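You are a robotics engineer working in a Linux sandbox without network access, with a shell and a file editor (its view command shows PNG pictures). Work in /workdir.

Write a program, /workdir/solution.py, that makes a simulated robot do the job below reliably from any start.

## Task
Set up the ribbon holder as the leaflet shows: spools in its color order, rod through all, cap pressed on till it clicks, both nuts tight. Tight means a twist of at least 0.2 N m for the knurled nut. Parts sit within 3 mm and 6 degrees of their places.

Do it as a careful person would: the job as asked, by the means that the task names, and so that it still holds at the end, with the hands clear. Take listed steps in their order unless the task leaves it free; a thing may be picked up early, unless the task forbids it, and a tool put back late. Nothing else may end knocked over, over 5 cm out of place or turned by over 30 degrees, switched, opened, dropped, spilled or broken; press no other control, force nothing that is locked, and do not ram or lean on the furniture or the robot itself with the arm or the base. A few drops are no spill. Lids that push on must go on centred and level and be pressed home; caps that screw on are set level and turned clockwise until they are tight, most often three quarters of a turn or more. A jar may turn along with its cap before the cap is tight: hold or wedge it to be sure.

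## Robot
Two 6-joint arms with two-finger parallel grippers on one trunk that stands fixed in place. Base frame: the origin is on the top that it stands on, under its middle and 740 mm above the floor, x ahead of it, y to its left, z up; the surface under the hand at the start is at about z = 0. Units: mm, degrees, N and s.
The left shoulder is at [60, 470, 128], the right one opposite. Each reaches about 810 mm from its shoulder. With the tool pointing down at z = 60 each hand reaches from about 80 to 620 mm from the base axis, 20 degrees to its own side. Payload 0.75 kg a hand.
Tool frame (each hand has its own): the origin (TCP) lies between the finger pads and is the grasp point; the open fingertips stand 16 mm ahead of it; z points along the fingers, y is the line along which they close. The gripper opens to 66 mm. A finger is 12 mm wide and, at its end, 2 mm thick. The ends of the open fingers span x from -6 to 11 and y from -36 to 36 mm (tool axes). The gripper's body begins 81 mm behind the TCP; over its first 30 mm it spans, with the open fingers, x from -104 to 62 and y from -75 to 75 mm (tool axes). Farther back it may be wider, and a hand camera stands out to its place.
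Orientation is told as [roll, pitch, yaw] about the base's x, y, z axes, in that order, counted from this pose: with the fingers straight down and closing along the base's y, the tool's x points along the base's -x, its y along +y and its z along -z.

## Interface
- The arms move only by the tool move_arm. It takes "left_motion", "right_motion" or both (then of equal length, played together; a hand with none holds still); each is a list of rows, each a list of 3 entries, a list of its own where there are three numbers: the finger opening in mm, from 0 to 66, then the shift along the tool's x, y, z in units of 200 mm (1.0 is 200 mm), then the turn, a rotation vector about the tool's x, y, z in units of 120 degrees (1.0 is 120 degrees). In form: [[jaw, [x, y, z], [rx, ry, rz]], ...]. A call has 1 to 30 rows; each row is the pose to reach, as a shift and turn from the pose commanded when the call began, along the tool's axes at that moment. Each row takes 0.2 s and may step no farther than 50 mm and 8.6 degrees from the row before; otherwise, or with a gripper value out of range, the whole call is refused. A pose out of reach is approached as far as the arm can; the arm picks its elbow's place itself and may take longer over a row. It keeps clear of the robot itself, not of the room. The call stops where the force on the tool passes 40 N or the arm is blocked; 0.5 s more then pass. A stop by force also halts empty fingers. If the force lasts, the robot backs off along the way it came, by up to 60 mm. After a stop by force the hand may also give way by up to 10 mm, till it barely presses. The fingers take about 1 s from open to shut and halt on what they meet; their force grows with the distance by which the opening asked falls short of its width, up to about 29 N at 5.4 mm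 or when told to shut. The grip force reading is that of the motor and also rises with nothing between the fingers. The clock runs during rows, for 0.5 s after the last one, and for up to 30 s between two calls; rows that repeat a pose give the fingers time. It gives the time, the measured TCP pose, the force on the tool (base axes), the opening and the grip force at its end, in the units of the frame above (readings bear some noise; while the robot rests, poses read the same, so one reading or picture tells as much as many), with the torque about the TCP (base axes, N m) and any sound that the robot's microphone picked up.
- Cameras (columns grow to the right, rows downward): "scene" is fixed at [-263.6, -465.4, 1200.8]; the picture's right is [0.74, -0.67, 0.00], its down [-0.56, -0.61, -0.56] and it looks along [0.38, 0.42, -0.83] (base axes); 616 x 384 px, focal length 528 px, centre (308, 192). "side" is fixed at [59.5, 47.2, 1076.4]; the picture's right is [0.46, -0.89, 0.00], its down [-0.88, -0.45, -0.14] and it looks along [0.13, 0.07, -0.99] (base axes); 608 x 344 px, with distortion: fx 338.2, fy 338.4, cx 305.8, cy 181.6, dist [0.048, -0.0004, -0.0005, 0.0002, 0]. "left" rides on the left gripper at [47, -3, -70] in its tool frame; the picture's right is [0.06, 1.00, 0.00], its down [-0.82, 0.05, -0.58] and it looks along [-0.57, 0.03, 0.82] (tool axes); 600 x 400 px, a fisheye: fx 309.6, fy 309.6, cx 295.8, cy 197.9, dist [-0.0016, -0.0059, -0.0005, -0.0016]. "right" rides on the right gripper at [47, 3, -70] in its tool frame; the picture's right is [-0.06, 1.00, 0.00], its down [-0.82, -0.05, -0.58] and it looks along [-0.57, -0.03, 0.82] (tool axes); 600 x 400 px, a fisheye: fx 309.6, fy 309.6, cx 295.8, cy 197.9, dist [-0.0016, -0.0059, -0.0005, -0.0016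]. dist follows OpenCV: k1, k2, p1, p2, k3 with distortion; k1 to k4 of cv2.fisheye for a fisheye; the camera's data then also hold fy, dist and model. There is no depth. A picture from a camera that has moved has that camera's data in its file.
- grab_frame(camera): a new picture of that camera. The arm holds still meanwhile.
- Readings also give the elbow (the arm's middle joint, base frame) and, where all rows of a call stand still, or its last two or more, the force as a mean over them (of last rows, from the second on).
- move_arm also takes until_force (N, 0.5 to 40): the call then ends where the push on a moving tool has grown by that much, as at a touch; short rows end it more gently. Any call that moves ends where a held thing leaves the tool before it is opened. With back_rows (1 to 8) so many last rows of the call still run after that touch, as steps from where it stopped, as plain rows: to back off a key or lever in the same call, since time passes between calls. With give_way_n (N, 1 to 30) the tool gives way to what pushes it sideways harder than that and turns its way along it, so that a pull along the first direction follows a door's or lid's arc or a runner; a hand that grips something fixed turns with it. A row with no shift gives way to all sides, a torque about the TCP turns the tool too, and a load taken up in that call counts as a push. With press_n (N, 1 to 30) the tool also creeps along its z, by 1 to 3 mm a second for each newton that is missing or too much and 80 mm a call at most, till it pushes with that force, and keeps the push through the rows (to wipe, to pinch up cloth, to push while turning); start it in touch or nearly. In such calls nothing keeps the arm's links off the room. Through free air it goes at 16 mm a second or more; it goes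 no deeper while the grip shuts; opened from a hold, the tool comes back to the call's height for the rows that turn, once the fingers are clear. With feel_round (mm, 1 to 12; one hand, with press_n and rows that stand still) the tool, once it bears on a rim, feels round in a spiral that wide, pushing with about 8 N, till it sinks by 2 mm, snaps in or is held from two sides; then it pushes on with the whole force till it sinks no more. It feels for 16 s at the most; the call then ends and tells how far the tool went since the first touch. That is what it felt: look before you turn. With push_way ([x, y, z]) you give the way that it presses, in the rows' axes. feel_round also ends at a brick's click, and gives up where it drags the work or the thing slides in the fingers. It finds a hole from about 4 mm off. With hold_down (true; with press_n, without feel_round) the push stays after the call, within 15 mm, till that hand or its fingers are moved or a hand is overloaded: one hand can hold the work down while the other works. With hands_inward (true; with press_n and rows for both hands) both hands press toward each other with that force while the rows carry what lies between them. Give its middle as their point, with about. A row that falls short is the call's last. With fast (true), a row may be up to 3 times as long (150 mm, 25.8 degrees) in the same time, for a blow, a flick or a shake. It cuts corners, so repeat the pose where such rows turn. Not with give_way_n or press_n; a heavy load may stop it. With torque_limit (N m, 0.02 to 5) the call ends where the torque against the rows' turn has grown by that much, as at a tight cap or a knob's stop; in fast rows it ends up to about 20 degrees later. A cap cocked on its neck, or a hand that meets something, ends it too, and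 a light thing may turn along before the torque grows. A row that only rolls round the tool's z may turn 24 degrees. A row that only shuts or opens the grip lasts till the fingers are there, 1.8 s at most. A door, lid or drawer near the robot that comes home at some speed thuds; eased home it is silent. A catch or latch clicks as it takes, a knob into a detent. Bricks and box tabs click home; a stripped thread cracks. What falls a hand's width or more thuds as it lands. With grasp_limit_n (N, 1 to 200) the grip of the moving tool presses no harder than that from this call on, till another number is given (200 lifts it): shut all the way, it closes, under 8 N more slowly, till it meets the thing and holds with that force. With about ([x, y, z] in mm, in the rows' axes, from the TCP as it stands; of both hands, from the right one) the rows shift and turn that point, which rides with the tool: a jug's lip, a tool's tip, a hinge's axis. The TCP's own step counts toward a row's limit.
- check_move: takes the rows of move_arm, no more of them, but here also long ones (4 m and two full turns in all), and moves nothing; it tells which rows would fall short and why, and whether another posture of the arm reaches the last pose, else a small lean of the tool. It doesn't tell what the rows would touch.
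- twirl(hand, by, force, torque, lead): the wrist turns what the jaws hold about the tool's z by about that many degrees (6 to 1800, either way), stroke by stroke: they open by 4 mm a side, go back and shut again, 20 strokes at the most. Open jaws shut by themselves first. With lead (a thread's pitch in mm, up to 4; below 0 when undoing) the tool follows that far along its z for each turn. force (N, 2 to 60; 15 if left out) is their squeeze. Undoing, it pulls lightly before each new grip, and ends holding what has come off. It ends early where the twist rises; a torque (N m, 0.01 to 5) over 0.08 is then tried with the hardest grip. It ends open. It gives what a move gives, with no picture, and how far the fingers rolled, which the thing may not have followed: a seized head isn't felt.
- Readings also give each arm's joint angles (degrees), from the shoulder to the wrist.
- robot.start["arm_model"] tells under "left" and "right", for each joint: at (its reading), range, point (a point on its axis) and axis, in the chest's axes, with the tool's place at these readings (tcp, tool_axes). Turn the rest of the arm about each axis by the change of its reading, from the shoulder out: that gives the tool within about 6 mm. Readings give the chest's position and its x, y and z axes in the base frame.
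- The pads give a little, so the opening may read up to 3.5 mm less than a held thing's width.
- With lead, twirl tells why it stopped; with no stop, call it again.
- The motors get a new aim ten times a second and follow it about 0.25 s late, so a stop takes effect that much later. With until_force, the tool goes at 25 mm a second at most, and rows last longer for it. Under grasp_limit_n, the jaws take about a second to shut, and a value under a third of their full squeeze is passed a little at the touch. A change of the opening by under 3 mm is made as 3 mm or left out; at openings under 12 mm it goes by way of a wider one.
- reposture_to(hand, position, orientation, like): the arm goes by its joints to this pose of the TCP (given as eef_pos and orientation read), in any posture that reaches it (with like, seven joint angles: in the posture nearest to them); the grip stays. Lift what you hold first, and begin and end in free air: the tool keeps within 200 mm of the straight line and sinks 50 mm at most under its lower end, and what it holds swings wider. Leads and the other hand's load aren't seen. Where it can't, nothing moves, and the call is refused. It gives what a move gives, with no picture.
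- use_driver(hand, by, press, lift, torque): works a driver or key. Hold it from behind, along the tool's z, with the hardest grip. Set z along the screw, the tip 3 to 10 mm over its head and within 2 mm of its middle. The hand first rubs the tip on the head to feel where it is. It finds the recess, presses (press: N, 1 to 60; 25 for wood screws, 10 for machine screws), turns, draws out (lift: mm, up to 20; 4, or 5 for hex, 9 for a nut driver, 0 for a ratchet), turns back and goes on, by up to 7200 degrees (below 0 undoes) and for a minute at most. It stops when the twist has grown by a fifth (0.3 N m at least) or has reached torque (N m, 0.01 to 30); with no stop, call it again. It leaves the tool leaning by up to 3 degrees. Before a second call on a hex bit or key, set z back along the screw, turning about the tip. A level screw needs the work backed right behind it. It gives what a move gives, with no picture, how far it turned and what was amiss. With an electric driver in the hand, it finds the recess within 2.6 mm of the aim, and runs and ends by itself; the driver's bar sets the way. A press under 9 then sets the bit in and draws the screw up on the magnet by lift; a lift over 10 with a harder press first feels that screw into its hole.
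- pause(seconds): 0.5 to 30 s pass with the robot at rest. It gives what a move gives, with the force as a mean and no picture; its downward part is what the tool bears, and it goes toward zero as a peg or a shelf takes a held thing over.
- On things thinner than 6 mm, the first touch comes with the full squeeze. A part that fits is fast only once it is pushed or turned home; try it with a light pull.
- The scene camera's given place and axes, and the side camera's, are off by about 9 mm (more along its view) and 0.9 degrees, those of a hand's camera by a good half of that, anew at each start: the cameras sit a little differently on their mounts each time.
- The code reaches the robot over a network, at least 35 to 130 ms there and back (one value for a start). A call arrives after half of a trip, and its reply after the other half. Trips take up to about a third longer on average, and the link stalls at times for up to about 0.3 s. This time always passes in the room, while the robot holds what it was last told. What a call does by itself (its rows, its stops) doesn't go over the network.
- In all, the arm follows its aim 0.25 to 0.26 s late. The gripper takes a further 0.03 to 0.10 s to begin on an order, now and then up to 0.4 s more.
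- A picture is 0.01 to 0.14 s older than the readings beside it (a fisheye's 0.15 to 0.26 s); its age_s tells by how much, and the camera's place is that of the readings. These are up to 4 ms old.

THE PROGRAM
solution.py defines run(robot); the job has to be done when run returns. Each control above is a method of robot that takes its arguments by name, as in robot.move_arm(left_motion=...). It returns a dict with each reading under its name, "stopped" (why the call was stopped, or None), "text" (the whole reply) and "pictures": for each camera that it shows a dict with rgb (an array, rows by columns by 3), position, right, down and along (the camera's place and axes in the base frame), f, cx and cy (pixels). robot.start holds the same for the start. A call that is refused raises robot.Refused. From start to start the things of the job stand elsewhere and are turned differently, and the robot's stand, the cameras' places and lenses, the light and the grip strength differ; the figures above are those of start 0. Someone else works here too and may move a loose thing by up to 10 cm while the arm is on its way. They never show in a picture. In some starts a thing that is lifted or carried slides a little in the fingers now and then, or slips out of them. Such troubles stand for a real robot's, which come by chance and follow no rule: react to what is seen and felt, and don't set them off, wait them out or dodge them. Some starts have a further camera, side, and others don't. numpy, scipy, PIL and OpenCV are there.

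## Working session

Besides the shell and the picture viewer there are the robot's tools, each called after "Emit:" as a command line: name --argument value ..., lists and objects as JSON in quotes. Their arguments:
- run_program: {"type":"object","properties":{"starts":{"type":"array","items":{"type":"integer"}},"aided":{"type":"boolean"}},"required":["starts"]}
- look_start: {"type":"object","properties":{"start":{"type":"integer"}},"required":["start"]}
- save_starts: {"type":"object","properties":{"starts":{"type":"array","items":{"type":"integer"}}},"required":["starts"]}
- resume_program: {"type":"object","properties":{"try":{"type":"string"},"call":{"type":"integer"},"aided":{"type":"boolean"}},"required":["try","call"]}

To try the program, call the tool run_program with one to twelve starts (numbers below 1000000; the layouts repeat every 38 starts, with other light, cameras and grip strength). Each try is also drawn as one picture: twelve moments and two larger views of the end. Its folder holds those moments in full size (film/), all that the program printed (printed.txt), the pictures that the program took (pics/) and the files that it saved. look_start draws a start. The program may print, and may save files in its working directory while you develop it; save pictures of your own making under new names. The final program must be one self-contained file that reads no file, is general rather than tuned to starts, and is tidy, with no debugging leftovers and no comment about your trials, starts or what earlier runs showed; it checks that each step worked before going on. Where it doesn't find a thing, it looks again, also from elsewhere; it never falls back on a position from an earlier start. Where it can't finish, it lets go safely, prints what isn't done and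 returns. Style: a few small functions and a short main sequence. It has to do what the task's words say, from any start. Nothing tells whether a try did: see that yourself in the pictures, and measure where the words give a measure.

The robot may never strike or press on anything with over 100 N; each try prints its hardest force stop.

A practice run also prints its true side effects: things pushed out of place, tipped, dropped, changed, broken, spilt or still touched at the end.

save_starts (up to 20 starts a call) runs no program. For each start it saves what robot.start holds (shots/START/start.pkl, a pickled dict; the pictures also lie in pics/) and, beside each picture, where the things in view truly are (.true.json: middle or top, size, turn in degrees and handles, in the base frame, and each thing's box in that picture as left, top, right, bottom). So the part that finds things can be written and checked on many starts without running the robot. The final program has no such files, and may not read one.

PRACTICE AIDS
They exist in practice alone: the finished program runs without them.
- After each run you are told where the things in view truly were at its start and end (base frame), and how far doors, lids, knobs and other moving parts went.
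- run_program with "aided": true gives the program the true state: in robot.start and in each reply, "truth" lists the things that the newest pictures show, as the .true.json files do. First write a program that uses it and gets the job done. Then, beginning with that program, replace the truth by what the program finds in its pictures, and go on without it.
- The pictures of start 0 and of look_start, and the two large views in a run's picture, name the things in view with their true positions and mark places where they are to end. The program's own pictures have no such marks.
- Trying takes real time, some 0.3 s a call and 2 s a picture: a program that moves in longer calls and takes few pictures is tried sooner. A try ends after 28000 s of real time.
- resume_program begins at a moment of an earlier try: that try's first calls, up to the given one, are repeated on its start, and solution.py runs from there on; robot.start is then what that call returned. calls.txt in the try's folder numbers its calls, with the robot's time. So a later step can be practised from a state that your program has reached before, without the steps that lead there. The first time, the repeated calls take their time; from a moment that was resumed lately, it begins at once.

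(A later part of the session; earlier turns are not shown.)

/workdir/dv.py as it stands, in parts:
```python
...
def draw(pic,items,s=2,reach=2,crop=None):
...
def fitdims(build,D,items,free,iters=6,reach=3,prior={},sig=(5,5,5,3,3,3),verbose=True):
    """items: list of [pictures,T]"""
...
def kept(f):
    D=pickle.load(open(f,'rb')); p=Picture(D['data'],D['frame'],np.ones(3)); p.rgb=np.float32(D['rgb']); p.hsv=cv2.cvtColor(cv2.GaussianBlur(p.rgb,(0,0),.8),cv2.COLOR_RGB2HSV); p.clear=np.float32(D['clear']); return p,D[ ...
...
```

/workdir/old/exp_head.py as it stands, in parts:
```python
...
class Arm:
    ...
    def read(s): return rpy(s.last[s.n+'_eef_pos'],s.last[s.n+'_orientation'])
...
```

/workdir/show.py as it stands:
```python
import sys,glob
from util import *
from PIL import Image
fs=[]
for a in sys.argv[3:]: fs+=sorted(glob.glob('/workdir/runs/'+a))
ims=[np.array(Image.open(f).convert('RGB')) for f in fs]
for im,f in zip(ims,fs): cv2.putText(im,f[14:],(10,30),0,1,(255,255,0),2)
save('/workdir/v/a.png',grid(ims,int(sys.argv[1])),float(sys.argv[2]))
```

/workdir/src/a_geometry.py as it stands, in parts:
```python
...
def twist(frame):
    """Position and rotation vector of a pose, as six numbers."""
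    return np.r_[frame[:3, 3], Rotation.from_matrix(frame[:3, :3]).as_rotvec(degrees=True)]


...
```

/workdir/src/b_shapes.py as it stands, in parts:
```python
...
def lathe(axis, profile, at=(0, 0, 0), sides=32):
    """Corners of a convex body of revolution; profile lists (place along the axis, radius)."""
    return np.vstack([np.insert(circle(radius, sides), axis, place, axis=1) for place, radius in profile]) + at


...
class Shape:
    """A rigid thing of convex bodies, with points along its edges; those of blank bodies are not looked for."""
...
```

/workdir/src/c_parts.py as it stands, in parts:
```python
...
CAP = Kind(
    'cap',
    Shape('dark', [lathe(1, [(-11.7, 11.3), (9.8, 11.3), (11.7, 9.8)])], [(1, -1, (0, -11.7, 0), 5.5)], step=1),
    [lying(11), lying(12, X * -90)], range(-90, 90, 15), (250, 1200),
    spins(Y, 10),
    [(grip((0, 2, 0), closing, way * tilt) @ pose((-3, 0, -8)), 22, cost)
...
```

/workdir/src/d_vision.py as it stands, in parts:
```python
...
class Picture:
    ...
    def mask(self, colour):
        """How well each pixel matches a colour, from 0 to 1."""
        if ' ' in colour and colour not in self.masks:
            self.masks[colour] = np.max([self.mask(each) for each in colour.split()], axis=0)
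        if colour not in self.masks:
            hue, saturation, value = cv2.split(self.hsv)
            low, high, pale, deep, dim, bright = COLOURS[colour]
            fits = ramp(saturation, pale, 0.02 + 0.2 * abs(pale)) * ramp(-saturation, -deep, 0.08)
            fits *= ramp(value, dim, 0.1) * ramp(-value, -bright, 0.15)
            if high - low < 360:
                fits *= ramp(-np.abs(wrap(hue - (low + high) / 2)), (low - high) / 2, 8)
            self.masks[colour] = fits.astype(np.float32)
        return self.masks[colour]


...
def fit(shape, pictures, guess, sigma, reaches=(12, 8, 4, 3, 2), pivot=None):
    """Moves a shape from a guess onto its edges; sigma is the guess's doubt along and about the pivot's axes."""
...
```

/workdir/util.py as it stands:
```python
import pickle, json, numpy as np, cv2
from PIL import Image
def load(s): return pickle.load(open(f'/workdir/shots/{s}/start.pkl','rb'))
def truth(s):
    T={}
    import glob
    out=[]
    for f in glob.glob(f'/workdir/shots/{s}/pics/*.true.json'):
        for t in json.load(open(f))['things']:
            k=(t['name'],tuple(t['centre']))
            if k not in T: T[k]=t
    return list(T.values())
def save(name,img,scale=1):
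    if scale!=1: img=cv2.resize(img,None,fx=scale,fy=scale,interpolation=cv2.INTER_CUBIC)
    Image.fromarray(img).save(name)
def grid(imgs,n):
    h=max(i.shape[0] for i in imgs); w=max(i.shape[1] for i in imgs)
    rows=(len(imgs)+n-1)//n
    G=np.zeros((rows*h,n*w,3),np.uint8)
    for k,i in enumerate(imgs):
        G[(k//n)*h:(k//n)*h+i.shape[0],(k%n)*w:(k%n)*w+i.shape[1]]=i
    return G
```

Emit:
resume_program --try "026_start0" --call 508 --aided true

```text
start 0: the program ran to its end; ended at 937 s after 119 calls; force stops 1, the hardest at 41 N; side effects: rd nut0 is still touched; picture: runs/027_start0/film.png
truly, at the start (base frame, mm): spool divider middle [158.0, 368.0, 27.0], turned -61.0 degrees; spool divider middle [174.0, 338.0, 27.0], turned -61.0 degrees; spool divider middle [191.0, 308.0, 27.0], turned -61.0 degrees; spool divider middle [207.0, 279.0, 27.0], turned -61.0 degrees; small ribbon spool middle [168.0, -135.0, 33.0], turned -160.0 degrees; small ribbon spool middle [112.0, 20.0, 33.0], turned -160.0 degrees; small ribbon spool middle [187.0, -186.0, 33.0], turned -160.0 degrees; small ribbon spool middle [131.0, -31.0, 33.0], turned -160.0 degrees; small ribbon spool middle [149.0, -83.0, 33.0], turned -160.0 degrees; spool rod middle [355.0, -167.0, 22.0], turned -158.0 degrees; guide bar middle [436.0, 134.0, 6.0], turned -96.0 degrees; rod cap middle [309.0, 354.0, 11.0], turned -156.0 degrees; knurled nut middle [468.0, 377.0, 7.0], turned 56.0 degrees; knurled nut middle [303.0, 461.0, 7.0], turned 140.0 degrees; divider block middle [183.0, 323.0, 8.0], turned -61.0 degrees; spool cradle middle [148.0, -83.0, 7.0], turned -70.0 degrees
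truly, at the end (base frame, mm): spool divider middle [348.0, 167.0, 34.0], turned -90.0 degrees; spool divider middle [348.0, 129.0, 34.0], turned -90.0 degrees; spool divider middle [349.0, 91.0, 34.0], turned -90.0 degrees; spool divider middle [347.0, 53.0, 34.0], turned -90.0 degrees; small ribbon spool middle [347.0, 185.0, 40.0], turned 0.0 degrees; small ribbon spool middle [350.0, 147.0, 40.0], turned -180.0 degrees; small ribbon spool middle [347.0, 108.0, 40.0], turned 0.0 degrees; small ribbon spool middle [350.0, 70.0, 40.0], turned 179.0 degrees; small ribbon spool middle [349.0, 33.0, 40.0], turned -180.0 degrees; spool rod middle [347.0, 105.0, 39.0], turned 180.0 degrees; guide bar middle [270.0, 109.0, 26.0], turned -90.0 degrees; knurled nut middle [270.0, 28.0, 38.0], turned -54.0 degrees; knurled nut middle [303.0, 461.0, 7.0], turned 140.0 degrees; spool cradle middle [149.0, -83.0, 7.0], turned -70.0 degrees; rod rest middle [354.0, -169.0, 12.0], turned -67.0 degrees; globe middle [268.0, -490.0, 45.0], turned -90.0 degrees
```

```bash
cd /workdir && grep -v "TEXT" runs/027_start0/notes.txt | tail -90 | cut -c1-260
```

```text
 509 pick nut
 510 approach left cost 7 [120.3 266.7  17.4  -3.  180.   -0. ]
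 514   seen 0.59 [-0.7  0.6  0.6] [-0.  -0.   4.3]
 515   run up 1 [-0.9 -0.8 -1.2]
 517   closed 25.5 [ 0.3  2.1 -0.1 -0.2 -0.1 -0. ] [-2.4  0.3  0.3]
 522   sight 0.65 51 [-0.3  0.   2.1  0.1  3.9  0. ]
 522   holder 0.91 82 [-0.2  0.4  0.2 -0.  -0.   0.1]
 524   run up 2 [-0.4 -0.1  1.7]
 525   nut [-0.4  0.4 -3.3 -0.1 -0.   0.2] [-1.6  3.3  9.5]
 529   back [-0.6 -0.4  2.2] [ 1.8 -1.1 -0.7] [ 0.  -1.5  0.2] 25.2 28.9
 531   seen 0.73 [-0.8 -0.3  6.1] [{'centre': [270.0, 28.0, 44.0], 'yaw': -43.0, 'tilt': 0, 'foot_top_z': [37.0, 50.0]}, {'centre': [303.0, 461.0, 7.0], 'yaw': 140.0, 'tilt': 0, 'foot_top_z': [0.0, 13.0]}]
 532   stroke -159.11 [-0.4 -0.2  1.3] [ 4.7 -6.4  2.7] [1.6 1.  0. ] 25.2
 536   back [-0.7 -0.4  0.4] [-2.7  4.8 -2.7] [-2.8 -0.9  0.7] 25.9 29.3
 538   seen 0.73 [-0.6 -0.2  5.1] [{'centre': [270.0, 28.0, 43.0], 'yaw': -3.0, 'tilt': 0, 'foot_top_z': [36.0, 49.0]}, {'centre': [303.0, 461.0, 7.0], 'yaw': 140.0, 'tilt': 0, 'foot_top_z': [0.0, 13.0]}]
 539   stroke -159.19 [-0.1 -0.1 -0.4] [ 1.8 -4.7  0.6] [1.3 0.3 0.3] 25.9
 543   back [-0.5  2.1 -4.7] [ 0.5 -3.9  0.4] [-0.7  0.   0.1] 25.9 29.1
 545   seen 0.68 [-0.3  0.   4.2] [{'centre': [270.0, 28.0, 42.0], 'yaw': 38.0, 'tilt': 0, 'foot_top_z': [35.0, 48.0]}, {'centre': [303.0, 461.0, 7.0], 'yaw': 140.0, 'tilt': 0, 'foot_top_z': [0.0, 13.0]}]
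 546   stroke -159.19 [-1.5  1.2 -4.4] [-0.4  1.6 -0.5] [-2.   0.   0.7] 25.2
 550   back [-0.6 -0.3 -1.4] [0.8 0.8 0.1] [-1.7 -0.3 -0.4] 25.9 29.4
 552   seen 0.74 [-0.5 -0.2  3.5] [{'centre': [270.0, 28.0, 41.0], 'yaw': 88.0, 'tilt': 0, 'foot_top_z': [34.0, 47.0]}, {'centre': [303.0, 461.0, 7.0], 'yaw': 140.0, 'tilt': 0, 'foot_top_z': [0.0, 13.0]}]
 553   stroke -159.31 [-0.2 -0.1 -2.4] [ 1.3 -5.  -0.3] [1.  0.6 0.1] 25.9
 557   back [-0.7 -1.1 -2.7] [ 3.5 -8.2  0.6] [ 2.6  0.4 -0.4] 25.5 29.0
 559   seen 0.69 [-0.7 -0.2  2.4] [{'centre': [270.0, 28.0, 40.0], 'yaw': 128.0, 'tilt': 0, 'foot_top_z': [33.0, 47.0]}, {'centre': [303.0, 461.0, 7.0], 'yaw': 140.0, 'tilt': 0, 'foot_top_z': [0.0, 13.0]}]
 560   stroke -159.01 [ 0.7 -0.9 -3.1] [-0.8  1.5 -1.5] [-2.   0.3  0.5] 25.2
 564   back [-0.6  0.1 -2.8] [-1.3  2.3 -2.2] [-2.5 -0.7  0.3] 25.5 28.8
 566   seen 0.69 [-0.7 -0.2  1.6] [{'centre': [270.0, 28.0, 39.0], 'yaw': 176.0, 'tilt': 0, 'foot_top_z': [33.0, 46.0]}, {'centre': [303.0, 461.0, 7.0], 'yaw': 140.0, 'tilt': 0, 'foot_top_z': [0.0, 13.0]}]
 567   stroke -159.51 [-0.5  0.2 -3.7] [ 2.1 -4.9  2.8] [0.8 1.9 0.3] 25.5
 571   back [-0.6 -1.  -3.2] [-2.4  5.  -1.3] [-2.6  0.3 -0.2] 25.9 28.8
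 573   seen 0.69 [-0.6 -0.1  0.9] [{'centre': [270.0, 28.0, 38.0], 'yaw': -143.0, 'tilt': 0, 'foot_top_z': [32.0, 45.0]}, {'centre': [303.0, 461.0, 7.0], 'yaw': 140.0, 'tilt': 0, 'foot_top_z': [0.0, 13.0]}]
 574   step 150.1 0.07 [-0.8 -1.1 -3.2] [ 0.  -0.7  0.9] [-1.  -2.6  0.3] 25.9 29.0
 576      [{'centre': [270.0, 28.0, 38.0], 'yaw': -153.0, 'tilt': 0, 'foot_top_z': [32.0, 45.0]}, {'centre': [303.0, 461.0, 7.0], 'yaw': 140.0, 'tilt': 0, 'foot_top_z': [0.0, 13.0]}]
 577   step 140.12 0.09 [-1.  -1.1 -3.3] [-1.4  0.6  0.2] [-1.6 -2.2  0.1] 25.9 29.3
 578   step 129.98 -0.05 [-1.1 -1.1 -3.3] [-1.7  0.1  1.4] [-1.8 -2.5 -0.2] 25.9 28.7
 579   step 120.31 0.28 [-1.4 -0.9 -3.4] [-0.4 -0.7  1.8] [ 0.6 -1.   0.4] 25.9 28.9
 580   step 110.41 0.38 [-1.8 -0.7 -3.4] [ 1.5 -5.1  7.3] [1.8 1.1 0.8] 25.5 29.0
 582      [{'centre': [270.0, 28.0, 38.0], 'yaw': 168.0, 'tilt': 0, 'foot_top_z': [32.0, 45.0]}, {'centre': [303.0, 461.0, 7.0], 'yaw': 140.0, 'tilt': 0, 'foot_top_z': [0.0, 13.0]}]
 583   step 100.49 0.46 [-2.6 -0.9 -3.5] [-3.3  4.2  0.4] [-2.3 -2.1  0.2] 25.2 28.6
 584   step 90.62 0.59 [-2.8 -0.6 -3.5] [-1.9  0.3  5.4] [-0.6 -0.4  0.2] 25.2 28.7
 585   step 80.31 0.28 [-2.9 -0.1 -3.6] [-3.   4.2  6.7] [-1.  -1.   0.6] 25.2 28.9
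 586   step 70.57 0.54 [-3.1  0.2 -3.6] [-2.8  3.6  2.5] [-2.  -0.7  1. ] 25.2 28.5
 588      [{'centre': [270.0, 28.0, 38.0], 'yaw': 132.0, 'tilt': 0, 'foot_top_z': [31.0, 45.0]}, {'centre': [303.0, 461.0, 7.0], 'yaw': 140.0, 'tilt': 0, 'foot_top_z': [0.0, 13.0]}]
 589   step 60.58 0.55 [-3.1  0.6 -3.6] [-2.3  4.4  6. ] [-2.   0.   0.6] 25.2 29.1
 590   step 50.71 0.68 [-3.   1.1 -3.6] [-3.   5.8  5.1] [-1.9 -0.2  0.9] 25.2 29.1
 591   step 40.63 0.6 [-2.8  1.5 -3.6] [-5.2  8.8  1.6] [-2.1  0.1  0.7] 25.2 29.1
 592   step 30.3 0.27 [-2.3  1.7 -3.7] [-1.1  0.   7.6] [ 2.9  1.  -0.2] 25.2 29.4
 594      [{'centre': [270.0, 28.0, 38.0], 'yaw': 94.0, 'tilt': 0, 'foot_top_z': [31.0, 44.0]}, {'centre': [303.0, 461.0, 7.0], 'yaw': 140.0, 'tilt': 0, 'foot_top_z': [0.0, 13.0]}]
 595   step 20.4 0.37 [-2.   2.  -3.7] [-4.8  8.6  0.7] [-1.7  0.2  0.4] 25.2 29.5
 596   step 10.69 0.66 [-1.7  2.1 -3.8] [-3.   7.8  0.5] [-2.3  0.5  0.8] 25.2 28.8
 597   step 0.5 0.47 [-1.2  2.2 -4.1] [-3.2  7.1 -0.8] [-0.8  0.7  0.9] 25.2 29.0
 598   step -9.41 0.56 [-0.9  2.2 -4.1] [-2.6  4.4 -0.1] [0.4 0.8 0.6] 25.2 29.4
 600      [{'centre': [270.0, 28.0, 38.0], 'yaw': 55.0, 'tilt': 0, 'foot_top_z': [31.0, 44.0]}, {'centre': [303.0, 461.0, 7.0], 'yaw': 140.0, 'tilt': 0, 'foot_top_z': [0.0, 13.0]}]
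 601   step -19.72 0.25 [-0.4  2.3 -4. ] [ 1.9 -3.   5.7] [3.1 0.9 0.3] 25.2 29.3
 602   step -29.83 0.14 [-0.   2.3 -4. ] [ 2.2 -2.4  7.2] [ 3.5 -0.1  0.2] 25.2 28.9
 603   step -39.48 0.49 [ 0.3  2.2 -3.9] [-0.2  2.6  0.5] [1.4 2.3 0.7] 25.2 28.7
 604   step -49.6 0.37 [ 0.6  2.1 -4. ] [ 2.  -1.8  2.9] [3.  1.7 0.6] 25.2 28.9
 606      [{'centre': [270.0, 28.0, 38.0], 'yaw': 15.0, 'tilt': 0, 'foot_top_z': [31.0, 44.0]}, {'centre': [303.0, 461.0, 7.0], 'yaw': 140.0, 'tilt': 0, 'foot_top_z': [0.0, 13.0]}]
 607   step -59.41 0.56 [ 0.9  1.9 -4.2] [ 1.8 -1.8  2.8] [2.4 2.6 0.6] 25.2 28.8
 608   step -69.18 0.79 [ 1.   1.6 -4.2] [ 1.8 -1.2  0.1] [1.9 1.7 0.7] 25.2 29.0
 609   step -79.39 0.58 [ 1.3  1.3 -4.2] [ 1.9 -1.4 -0.8] [2.2 1.5 0.8] 25.2 29.6
 610   step -89.31 0.66 [ 1.2  1.1 -4.2] [1.  0.7 0.1] [1.1 0.9 0.7] 25.2 28.9
 612      [{'centre': [270.0, 28.0, 38.0], 'yaw': -25.0, 'tilt': 0, 'foot_top_z': [31.0, 44.0]}, {'centre': [303.0, 461.0, 7.0], 'yaw': 140.0, 'tilt': 0, 'foot_top_z': [0.0, 13.0]}]
 613   step -99.41 0.56 [ 1.4  0.7 -4.3] [ 0.5  1.3 -0.1] [1.2 0.6 0.6] 25.2 28.5
 614   step -108.81 1.16 [ 1.4  0.4 -4.3] [-1.1  3.5  0.1] [-1.4 -0.9  1.8] 25.2 28.5
 616      [{'centre': [270.0, 28.0, 38.0], 'yaw': -43.0, 'tilt': 0, 'foot_top_z': [31.0, 44.0]}, {'centre': [303.0, 461.0, 7.0], 'yaw': 140.0, 'tilt': 0, 'foot_top_z': [0.0, 13.0]}]
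 617   step -118.82 1.15 [ 1.   0.3 -4.1] [-0.5  2.5 -0.1] [-1.2 -1.   2.5] 25.2 28.9
 619      [{'centre': [270.0, 28.0, 38.0], 'yaw': -48.0, 'tilt': 0, 'foot_top_z': [31.0, 44.0]}, {'centre': [303.0, 461.0, 7.0], 'yaw': 140.0, 'tilt': 0, 'foot_top_z': [0.0, 13.0]}]
 620   step -128.4 1.57 [ 1.7 -0.1 -4.1] [ 3.9 -6.3  0.8] [1.5 0.5 3.5] 25.5 28.8
 622      [{'centre': [270.0, 28.0, 38.0], 'yaw': -52.0, 'tilt': 0, 'foot_top_z': [31.0, 44.0]}, {'centre': [303.0, 461.0, 7.0], 'yaw': 140.0, 'tilt': 0, 'foot_top_z': [0.0, 13.0]}]
 623   step -139.16 0.81 [ 3.4 -1.4 -4. ] [ 4.  -7.1 -1. ] [ 1.7 -0.4  2. ] 24.8 29.4
 625      [{'centre': [270.0, 28.0, 38.0], 'yaw': -53.0, 'tilt': 0, 'foot_top_z': [31.0, 44.0]}, {'centre': [303.0, 461.0, 7.0], 'yaw': 140.0, 'tilt': 0, 'foot_top_z': [0.0, 13.0]}]
 626   step -147.92 2.05 [ 4.3 -2.7 -3.7] [  6.5 -12.5  -0.9] [ 1.1 -0.6  4.3] 24.8 29.4
 628      [{'centre': [270.0, 28.0, 38.0], 'yaw': -54.0, 'tilt': 0, 'foot_top_z': [31.0, 44.0]}, {'centre': [303.0, 461.0, 7.0], 'yaw': 140.0, 'tilt': 0, 'foot_top_z': [0.0, 13.0]}]
 628 Traceback (most recent call last):
  File "solution.py", line 1535, in run
    arm,goal=fetch(cell,thing,seat); how(cell,arm,goal,*a); checkpoint(cell,order=order,step=i+1)
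                                     ~~~^^^^^^^^^^^^^^^^^^
  File "solution.py", line 1523, in screw_nut
    if norm((arm.tool[:3, 3] - level[:3, 3])[:2])>4.5 or arm.reply['stopped']: raise Trouble('end')
                                                                               ^^^^^^^^^^^^^^^^^^^^
<run_path>.Trouble: end
```

```bash
cd /workdir && cp -r src old/src_027 && grep -h -E "entering|going|down|check|closed" runs/020_start{2,7,11}/notes.txt | cut -c1-120 | awk 'NR<=70'; python - <<'E'
import pickle
r=pickle.load(open('/workdir/shots/0/start.pkl','rb')); print([k for k in r])
E
```

```text
['stopped', 'text', 'clock', 'left_eef_pos', 'left_orientation', 'left_force', 'left_ft_torque', 'left_opening', 'left_grip_force', 'left_joint angles', 'left_elbow', 'right_eef_pos', 'right_orientation', 'right_force', 'right_ft_torque', 'right_opening', 'right_grip_force', 'right_joint angles', 'right_elbow', 'chest position', 'chest axes', 'pictures', 'arm_model']grep: runs/020_start2/notes.txt: No such file or directory
grep: runs/020_start7/notes.txt: No such file or directory
grep: runs/020_start11/notes.txt: No such file or directory
```

```bash
cd /workdir && grep -v CHECK runs/026_start0/notes.txt | head -48 | cut -c1-200; python show.py 2 0.6 '026_start0/k0434_seen.jpg' '026_start0/k0452_sight.jpg' '026_start0/k0471_cap.jpg' '026_start0/k0478_check.jpg'
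```

```text
 427 pick cap
 430 approach left cost 71 [-39.1 246.1  18.8  89.1 130.7 -19.7]
 434   seen 0.37 [-0.5  1.7  1.2] [-0.  -0.  -5.9]
 436   run up 2 [-0.6  0.8 -0.5]
 438   closed 21.5 [ 0.8 -1.3  0.3 -0.  -0.3  0.2] [-2.5 -0.1  1.1]
 442 approach right cost 63 [  -0.  -112.8   46.6 -113.4  113.4   25.1]
 446   holder 0.65 238 [ 0.9 -0.3  0.7 -0.1  0.  -0.2]
 448   run up 2 [-1.   0.7  0.6]
 450   closed 20.4 [-0.4 -1.3 -0.3  0.  -0.1 -0.4] [ 3.1  2.2 -0.6]
 452   sight 0.4 31 [ 0.9 -0.   0.2  0.1  1.6  0.2]
 452   holder 0.78 100 [ 0.4 -0.1  0.4 -0.   0.   0. ]
 453   run up 1 [-0.1  1.1  0.4]
 455   back 8 [ 0.3 -0.7  0. ] [ 3.5 -3.8  1.3] [-3.   1.   0.4]
 456   back 16 [ 0.2 -0.6  0.1] [ -1.8 -18.4  -2.8] [-0.1 -1.  -1.3]
 457   back 24 [ 0.2 -0.4  0.4] [  1.3 -21.3  -1.5] [-3.1  1.9 -0.1]
 458   cap 8 [ 0.7  3.6  1.2  0.5  0.1 -0.2] [-1.  11.5  3. ] [-0.1 -1.5  1.5] right [0.1 0.4 0.8] [  2.  -19.6  -2.3]
 459   cap 12 [ 0.7  3.8  1.2  0.6  0.1 -0.3] [-1.5 13.9  1.4] [ 0.8 -0.6  1.2] right [-0.   1.   1.2] [  2.1 -20.   -3.7]
 460   TEXT move_arm heard: snap
 460   cap 16 [-0.3  3.1  1.8  0.5  0.3 -0.2] [-3.2 18.  -2.2] [ 0.6 -1.7  1.8] right [0.2 1.2 1.3] [  3.2 -19.8  -3.7]
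 461   cap 20 [-0.2  3.2  1.8  0.6  0.3 -0.2] [ 1.4 19.1 -0.4] [1.4 0.9 0.5] right [0.2 1.3 1.3] [  2.7 -18.9  -3.8]
 462   cap 24 [-0.7  2.6  1.8  0.6  0.4 -0.1] [ 2.1 22.2 -1.6] [0.7 1.4 0.6] right [0.1 1.4 1.3] [  2.8 -21.5  -2.5]
 463   cap 28 [-0.8  2.6  1.7  0.8  0.4 -0.1] [-0.1 29.3 -2.3] [2.1 0.7 1.3] right [0.1 1.4 1.4] [  2.7 -20.9  -2.5]
 464   cap 32 [-0.9  2.6  1.8  0.8  0.4 -0.2] [ 1.3 31.4 -2.3] [ 2.9 -0.6  0.7] right [0.1 1.4 1.4] [  2.2 -20.5  -3.5]
 465   cap 36 [-0.9  2.3  1.9  0.8  0.4  0. ] [ 3.  32.2 -1. ] [ 4.5  1.6 -1. ] right [0.1 1.4 1.4] [  3.1 -20.7  -4.1]
 466   cap 40 [-1.   1.6  2.   0.7  0.4 -0. ] [ 0.8 33.2 -3. ] [ 5.   0.  -1.3] right [0.2 1.4 1.4] [  2.2 -20.8  -2.6]
 467   cap 44 [-1.1  1.1  2.2  0.7  0.5  0.3] [-0.5 36.9 -4.5] [ 4.9  0.5 -1.5] right [0.2 1.4 1.4] [  2.6 -20.5  -2.8]
 468   cap 48 [-0.9 -2.5  3.7  0.   0.3  0.1] [ 1.9 35.3 -4.2] [ 5.2  0.9 -2.9] right [0.1 1.5 1.5] [  3.9 -20.7  -3.2]
 469   TEXT move_arm stopped in row 5 (left hand): the force on the tool passed its limit at 40 N (the readings are from after the stop); the commanded pose is now the measured one
 469 STOPPED left stopped in row 5 (left hand): the force on the tool passed its limit at 40 N (the readings are from after the stop); the commanded pose is now the measured one
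 469   cap 52 [-1.1 -3.2  4.1 -0.1  0.5  0.3] [-1.1  1.1 -0.7] [ 0.1 -1.2  0.2] right [0.1 2.  1.7] [-1.  -2.3 -0.4]
 478   check 0.17 20 [-1.  -0.9  0.8] [-0.3 -0.2 -0.4]
 481 pick guide bar
 485 approach left cost 18 [  86.5    3.2   16.5 -133.5 -120.6   -0.2]
 490   seen 0.96 [-0.7  0.2  0.3] [-0.1  0.  -0.2]
 492   run up 2 [-0.7 -2.6  0.7]
 494   closed 17.0 [ 2.2  1.8 -0.6  0.1  0.  -0.1] [ 4.4 -2.9  1.6]
 499   sight 1.0 125 [-0.2 -0.  -0.6  0.  -0.1  0.4]
 499   holder 0.48 50 [-0.1 -0.1  0.3  0.  -0.   0. ]
 501   run up 2 [-1.6 -0.1 -0.1]
 502   entering [-1.1 -0.8 13.2 -0.1 -0.1 -0.2] [ 0.3 -2.1  2.9]
 503   going 6 [-0.4 -0.6  5.8 -0.1 -0.1 -0.2] [-0.7 -1.4  2.8]
 504   down [-0.7 -0.5 -0.2 -0.1 -0.2 -0.2] [ 1.4 -2.3 13.5]
 509   check 0.99 137 [-0.7  0.1 -0.1] [-0.3 -0.1 -0.1]
 509 pick nut
 510 approach left cost 7 [120.3 266.7  17.4  -3.  180.   -0. ]
 514   seen 0.59 [-0.7  0.5  0.6] [ 0.  -0.  -1.4]
 515   run up 1 [-0.4 -1.1 -0.4]
 517   closed 25.9 [-0.3  1.2 -0.8  0.   0.   0.1] [2.1 0.1 0.4]
```

View /workdir/v/a.png

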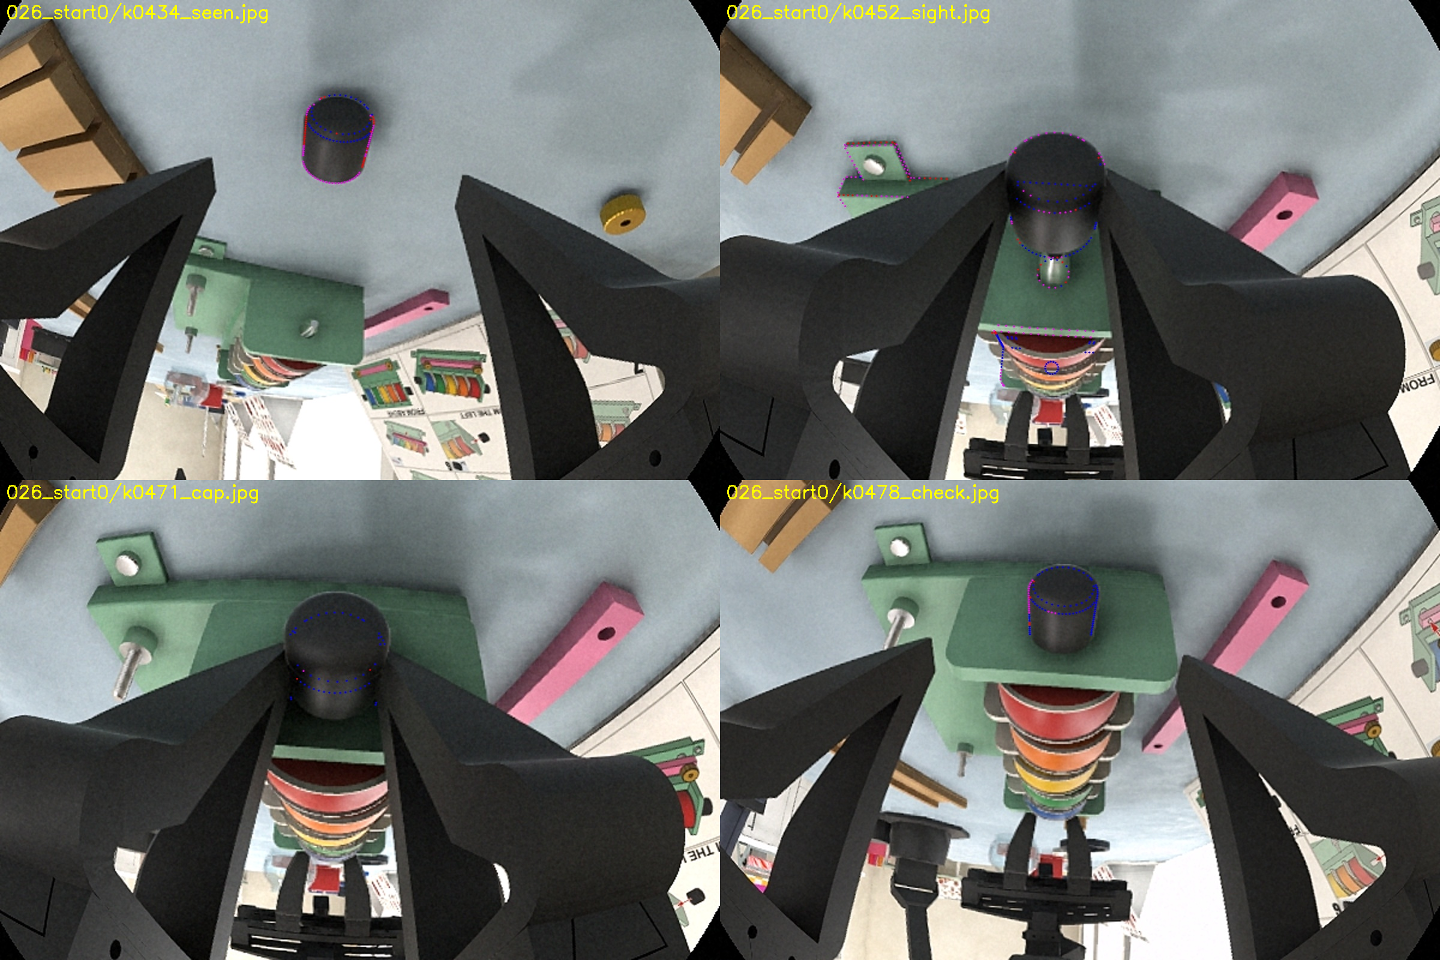

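```bash
cd /workdir && cat > t44.py <<'E'
from dv import *
ims=[]
for f,c in (('k0478_check',(230,50,340,160)),('k0452_sight',(225,100,335,250)),('k0434_seen',(225,60,335,170))):
    p,fr=kept(f'runs/026_start0/{f}.pkl')
    x0,y0,x1,y1=c; y1=y0+150
    a=draw(p,[(CAP.shape,fr[0])],s=4,crop=(x0,y0,x1,y1))
    m=cv2.resize((p.mask('dark')*255).astype(np.uint8),None,fx=4,fy=4)[y0*4:y1*4,x0*4:x1*4]
    b=cv2.resize(np.clip(p.rgb**.5*255,0,255).astype(np.uint8),None,fx=4,fy=4)[y0*4:y1*4,x0*4:x1*4]
    ims+= [np.vstack([b,np.dstack([m]*3)])]
    print(f,p.hsv[y0+70,x0+20:x0+60:4].T)
save('v/a.png',np.hstack(ims),1)
E
python t44.py
```

```text
k0478_check [[145.52 143.8   97.44  93.86  81.21  26.25  11.79  15.11  40.43  47.63]
 [  0.27   0.28   0.12   0.08   0.07   0.06   0.04   0.06   0.05   0.08]
 [  0.55   0.49   0.44   0.31   0.31   0.37   0.49   0.52   0.42   0.38]]
k0452_sight [[ 17.67  50.9  308.98   9.41 230.84  28.85  43.27  28.02  53.3   58.3 ]
 [  0.31   0.11   0.05   0.1    0.04   0.05   0.08   0.07   0.06   0.08]
 [  0.05   0.07   0.11   0.16   0.19   0.22   0.24   0.25   0.24   0.21]]
k0434_seen [[198.23 191.05 245.11  43.07  35.87   5.35  18.33  38.54  22.09  25.45]
 [  0.09   0.08   0.02   0.02   0.04   0.05   0.05   0.07   0.06   0.06]
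 [  0.95   0.94   0.44   0.34   0.37   0.44   0.5    0.43   0.38   0.36]]
```

View /workdir/v/a.png

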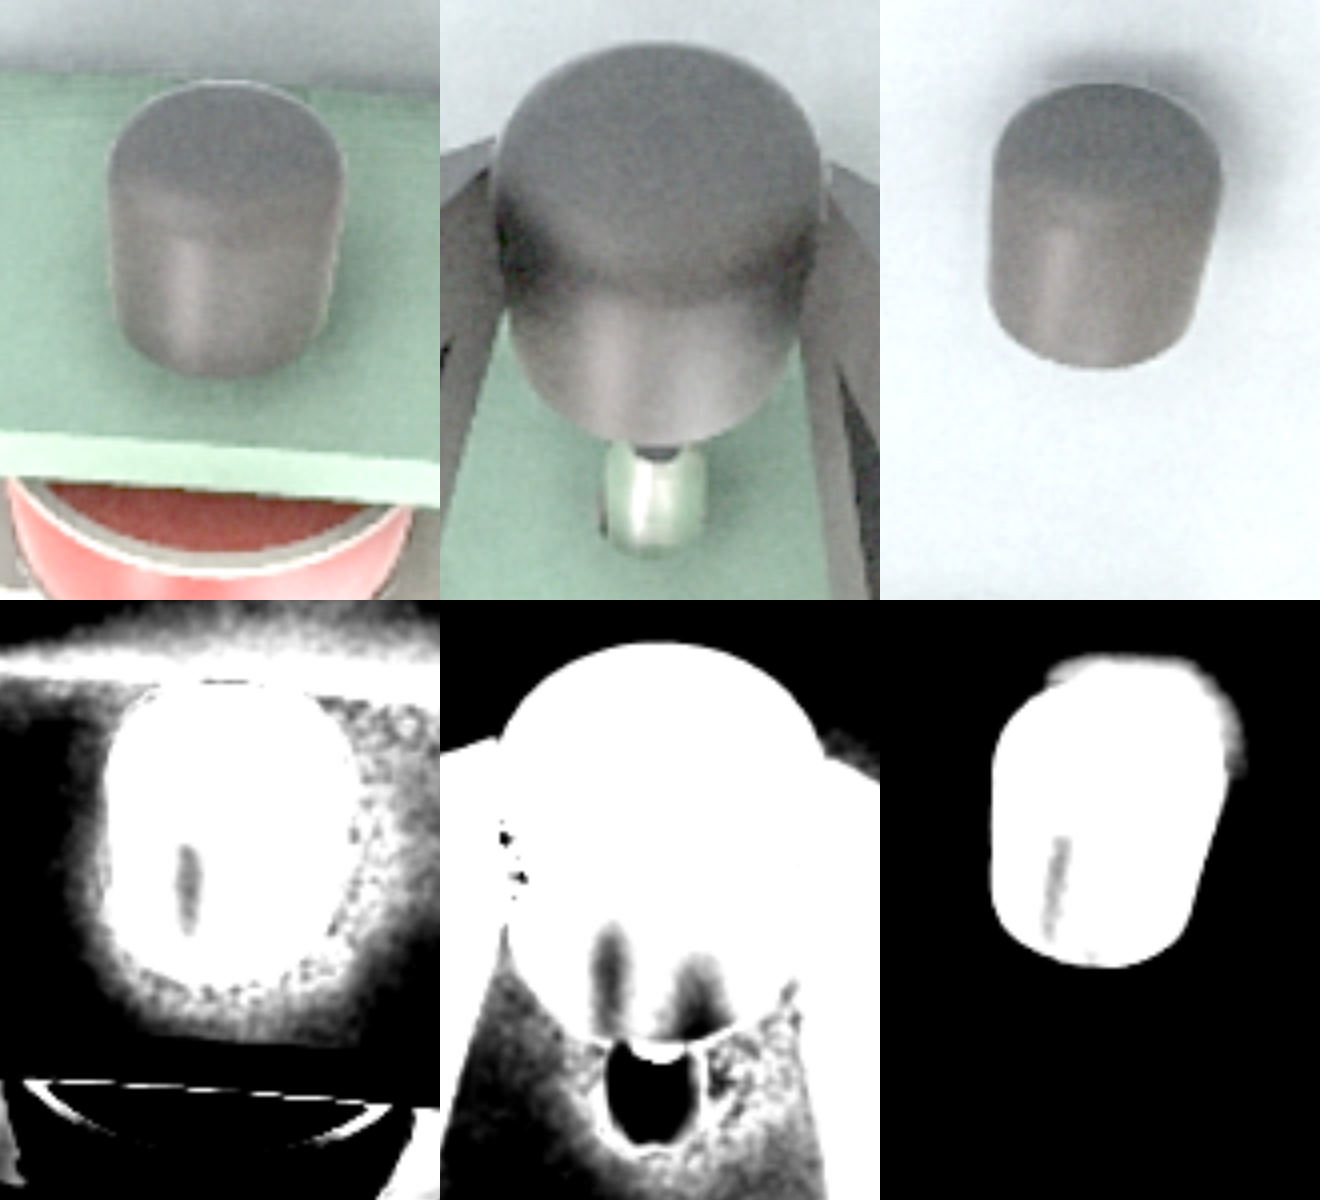

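```bash
cd /workdir && python - <<'E'
import re
def sub(f,a,b,n=1):
    s=open(f).read(); assert s.count(a)>=1,(f,a); open(f,'w').write(s.replace(a,b) if n==0 else s.replace(a,b,n))
sub('src/d_vision.py',"""            self.masks[colour] = fits.astype(np.float32)
""","""            if colour == 'dark':
                fits *= 1 - self.mask('holder')
            self.masks[colour] = fits.astype(np.float32)
""")
E
cat > t45.py <<'E'
from dv import *
def build(D):
    prof=[(-D['L']+D['a']*(1-np.sin(t)),D['R']-D['a']*(1-np.cos(t))) for t in np.radians([90,60,30,0])]+[(D['L']-D['b']*(1-np.sin(t)),D['R']-D['b']*(1-np.cos(t))) for t in np.radians([0,30,60,90])]
    return Shape('dark',[lathe(1,prof)],[(1,-1,(0,-D['L'],0),5.5)],step=1)
items=[]
for f in sorted(glob.glob('runs/02[2-6]_start0/k04[3-7]*_[sc][eih]*.pkl')):
    p,fr=kept(f)
    if abs(fr[0][2,3]-11)<3 and abs(fr[0][1,3]-246)<10 or abs(fr[0][2,3]-39)<3 and fr[0][1,3]>105:
        g=fit(CAP.shape,[p],fr[0],(2,2,2,3,3,3)); print(f,twist(fr[0]),g.share,g.count,g.frame[:3,3]-fr[0][:3,3])
        items.append([[p],fr[0],(1,1,.5,3,3,3)])
D=fitdims(build,dict(L=11.7,R=11.3,a=1.,b=2.),items,['L','R','a','b'])
D=fitdims(build,D,items,['L','R','a','b'])
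save('v/a.png',grid([draw(i[0][0],[(build(D),i[1])],s=3,crop=(215,50,355,250)) for i in items[-6:]],3),1)
E
python t45.py
```

```text
runs/022_start0/k0434_seen.pkl [-38.51 244.16  10.57  -0.    -0.01  18.92] 0.5267175572519084 69 [-0.7   1.36  2.95]
runs/022_start0/k0452_sight.pkl [  0.61 145.11  38.86   1.04  -0.03   0.02] 0.5 40 [ 0.13 -0.04 -0.04]
runs/023_start0/k0434_seen.pkl [-38.18 244.2   10.41   0.01  -0.02  19.61] 0.549618320610687 72 [-0.81  1.7   3.67]
runs/023_start0/k0451_sight.pkl [  0.74 145.45  36.76   0.73  -0.24   0.16] 0.49411764705882355 42 [ 0.05 -0.09 -0.18]
runs/024_start0/k0434_seen.pkl [-38.28 244.07  10.21   0.01  -0.01  19.76] 0.5267175572519084 69 [-0.74  1.55  3.34]
runs/024_start0/k0450_sight.pkl [ -1.62 146.31  40.71  -1.29  -0.04  -0.26] 0.5121951219512195 42 [0.06 0.05 0.07]
runs/024_start0/k0473_check.pkl [  0.29 115.72  41.89   2.28  -0.24  -0.58] 0.5258620689655172 61 [-0.13  0.56 -1.69]
runs/026_start0/k0434_seen.pkl [-38.61 245.27  11.45  -0.02  -0.02  15.55] 0.5223880597014925 70 [-1.19  3.19  2.62]
runs/026_start0/k0452_sight.pkl [  0.3  145.9   38.76   1.45   0.11  -0.37] 0.5641025641025641 44 [ 0.04 -0.99 -1.18]
runs/026_start0/k0478_check.pkl [ -0.54 112.23  40.18  -0.33  -0.13  -0.32] 0.6343283582089553 85 [ 0.25  0.72 -0.07]
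{'L': 11.5, 'R': 11.73, 'a': 0.65, 'b': 4.1} share 0.904 rms 0.249 last step 0.063
{'L': 11.4, 'R': 11.69, 'a': 0.4, 'b': 4.1} share 0.912 rms 0.234 last step 0.029
```

View /workdir/v/a.png

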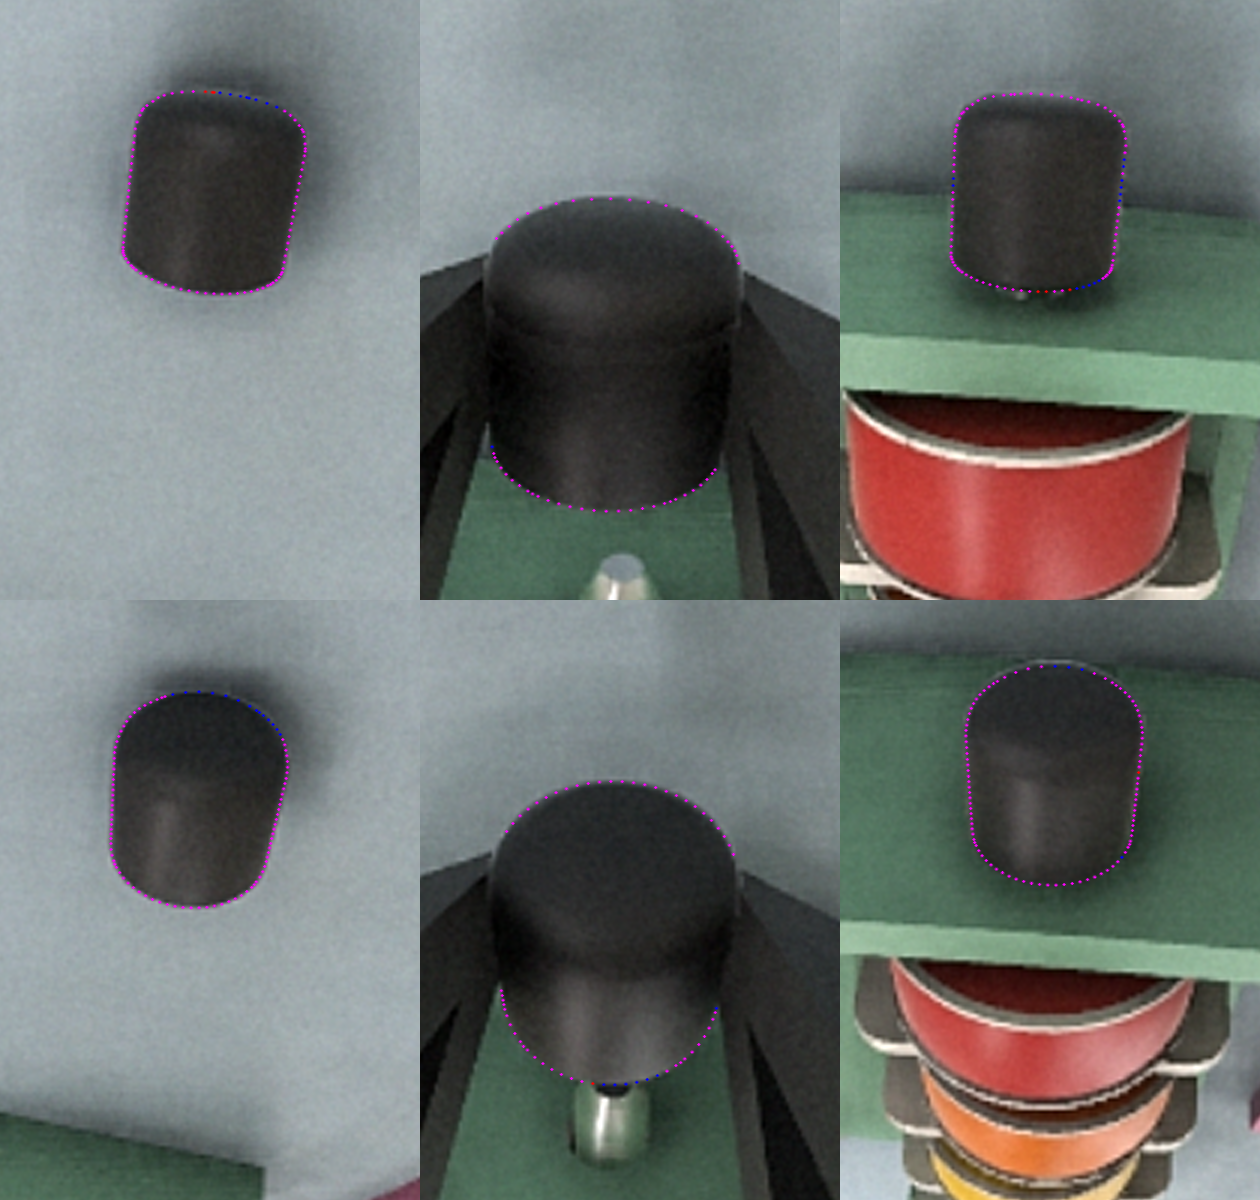

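```bash
cd /workdir && cat > t46.py <<'E'
from dv import *
import json
for t in json.load(open('shots/0/pics/000_scene.true.json'))['things']:
    if t['name'] in('rod cap','knurled nut','spool rod'): print(t)
def build(D):
    return Shape('brass',[lathe(2,[(D['lo'],D['R']),(4.3,D['R'])])],[(2,1,(0,0,4.3),D['r'])],blank=[lathe(2,[(-8.7,6),(-2,6)],sides=8)],step=1)
items=[]
for f in sorted(glob.glob('runs/026_start0/k0[56]*.pkl')):
    p,fr=kept(f)
    if '0509' in f: continue
    items.append([[p],fr[0],(1,1,1,1,1,1)])
D=fitdims(build,dict(lo=-2.5,R=13.25,r=3.1),items,['lo','r'])
D=fitdims(build,D,items,['lo','r'])
ims=[draw(i[0][0],[(build(D),i[1])],s=3,crop=(215,50,355,250)) for i in items[:3]]
def build(D):
    prof=[(-D['L']+D['a']*(1-np.sin(t)),D['R']-D['a']*(1-np.cos(t))) for t in np.radians([90,60,30,0])]+[(11.3,D['R'])]
    return Shape('dark white steel',[lathe(1,prof),lathe(1,[(10,4.85),(221,4.85),(230.3,2.4)],sides=24)],step=1)
items=[]
for f in sorted(glob.glob('runs/021_start0/k0*.pkl')+glob.glob('runs/018_start0/k03[789]*.pkl')):
    p,fr=kept(f)
    if any(t in f for t in('seen','roda','check')) and f[17:21]>='0373': print(f); items.append([[p],fr[0],(1,1,1,1,1,1)])
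D=fitdims(build,dict(L=11.5,R=10.8,a=1.5),items,['L','R','a'])
D=fitdims(build,D,items,['L','R','a'])
ims+=[draw(i[0][0],[(build(D),i[1])],s=3,crop=(215,50,355,250)) for i in items[-3:]]
save('v/a.png',grid(ims,3),1)
E
python t46.py
```

```text
{'name': 'spool rod', 'centre': [355.0, -167.0, 22.0], 'size': [22.0, 22.0, 242.0], 'yaw': -158.0, 'tilt': 90, 'foot_top_z': [9.0, 35.0], 'box': [374, 224, 467, 266]}
{'name': 'rod cap', 'centre': [309.0, 354.0, 11.0], 'size': [22.0, 22.0, 24.0], 'yaw': -156.0, 'tilt': 90, 'foot_top_z': [0.0, 22.0], 'box': [268, 132, 279, 142]}
{'name': 'knurled nut', 'centre': [468.0, 377.0, 7.0], 'size': [27.0, 27.0, 13.0], 'yaw': 56.0, 'tilt': 0, 'foot_top_z': [0.0, 13.0], 'box': [304, 102, 313, 111]}
{'name': 'knurled nut', 'centre': [303.0, 461.0, 7.0], 'size': [27.0, 27.0, 13.0], 'yaw': 140.0, 'tilt': 0, 'foot_top_z': [0.0, 13.0], 'box': [245, 114, 254, 123]}
{'lo': -4.51, 'R': 13.25, 'r': 3.18} share 0.692 rms 0.33 last step 0.027
{'lo': -4.58, 'R': 13.25, 'r': 3.21} share 0.689 rms 0.321 last step 0.008
runs/018_start0/k0373_check.pkl
runs/018_start0/k0380_seen.pkl
runs/021_start0/k0380_seen.pkl
runs/021_start0/k0393_roda.pkl
runs/021_start0/k0400_roda.pkl
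runs/021_start0/k0427_check.pkl
runs/021_start0/k0434_seen.pkl
runs/021_start0/k0446_seen.pkl
{'L': 12.07, 'R': 10.81, 'a': 2.2} share 0.498 rms 0.409 last step 0.011
{'L': 12.16, 'R': 10.82, 'a': 2.26} share 0.5 rms 0.406 last step 0.016
```

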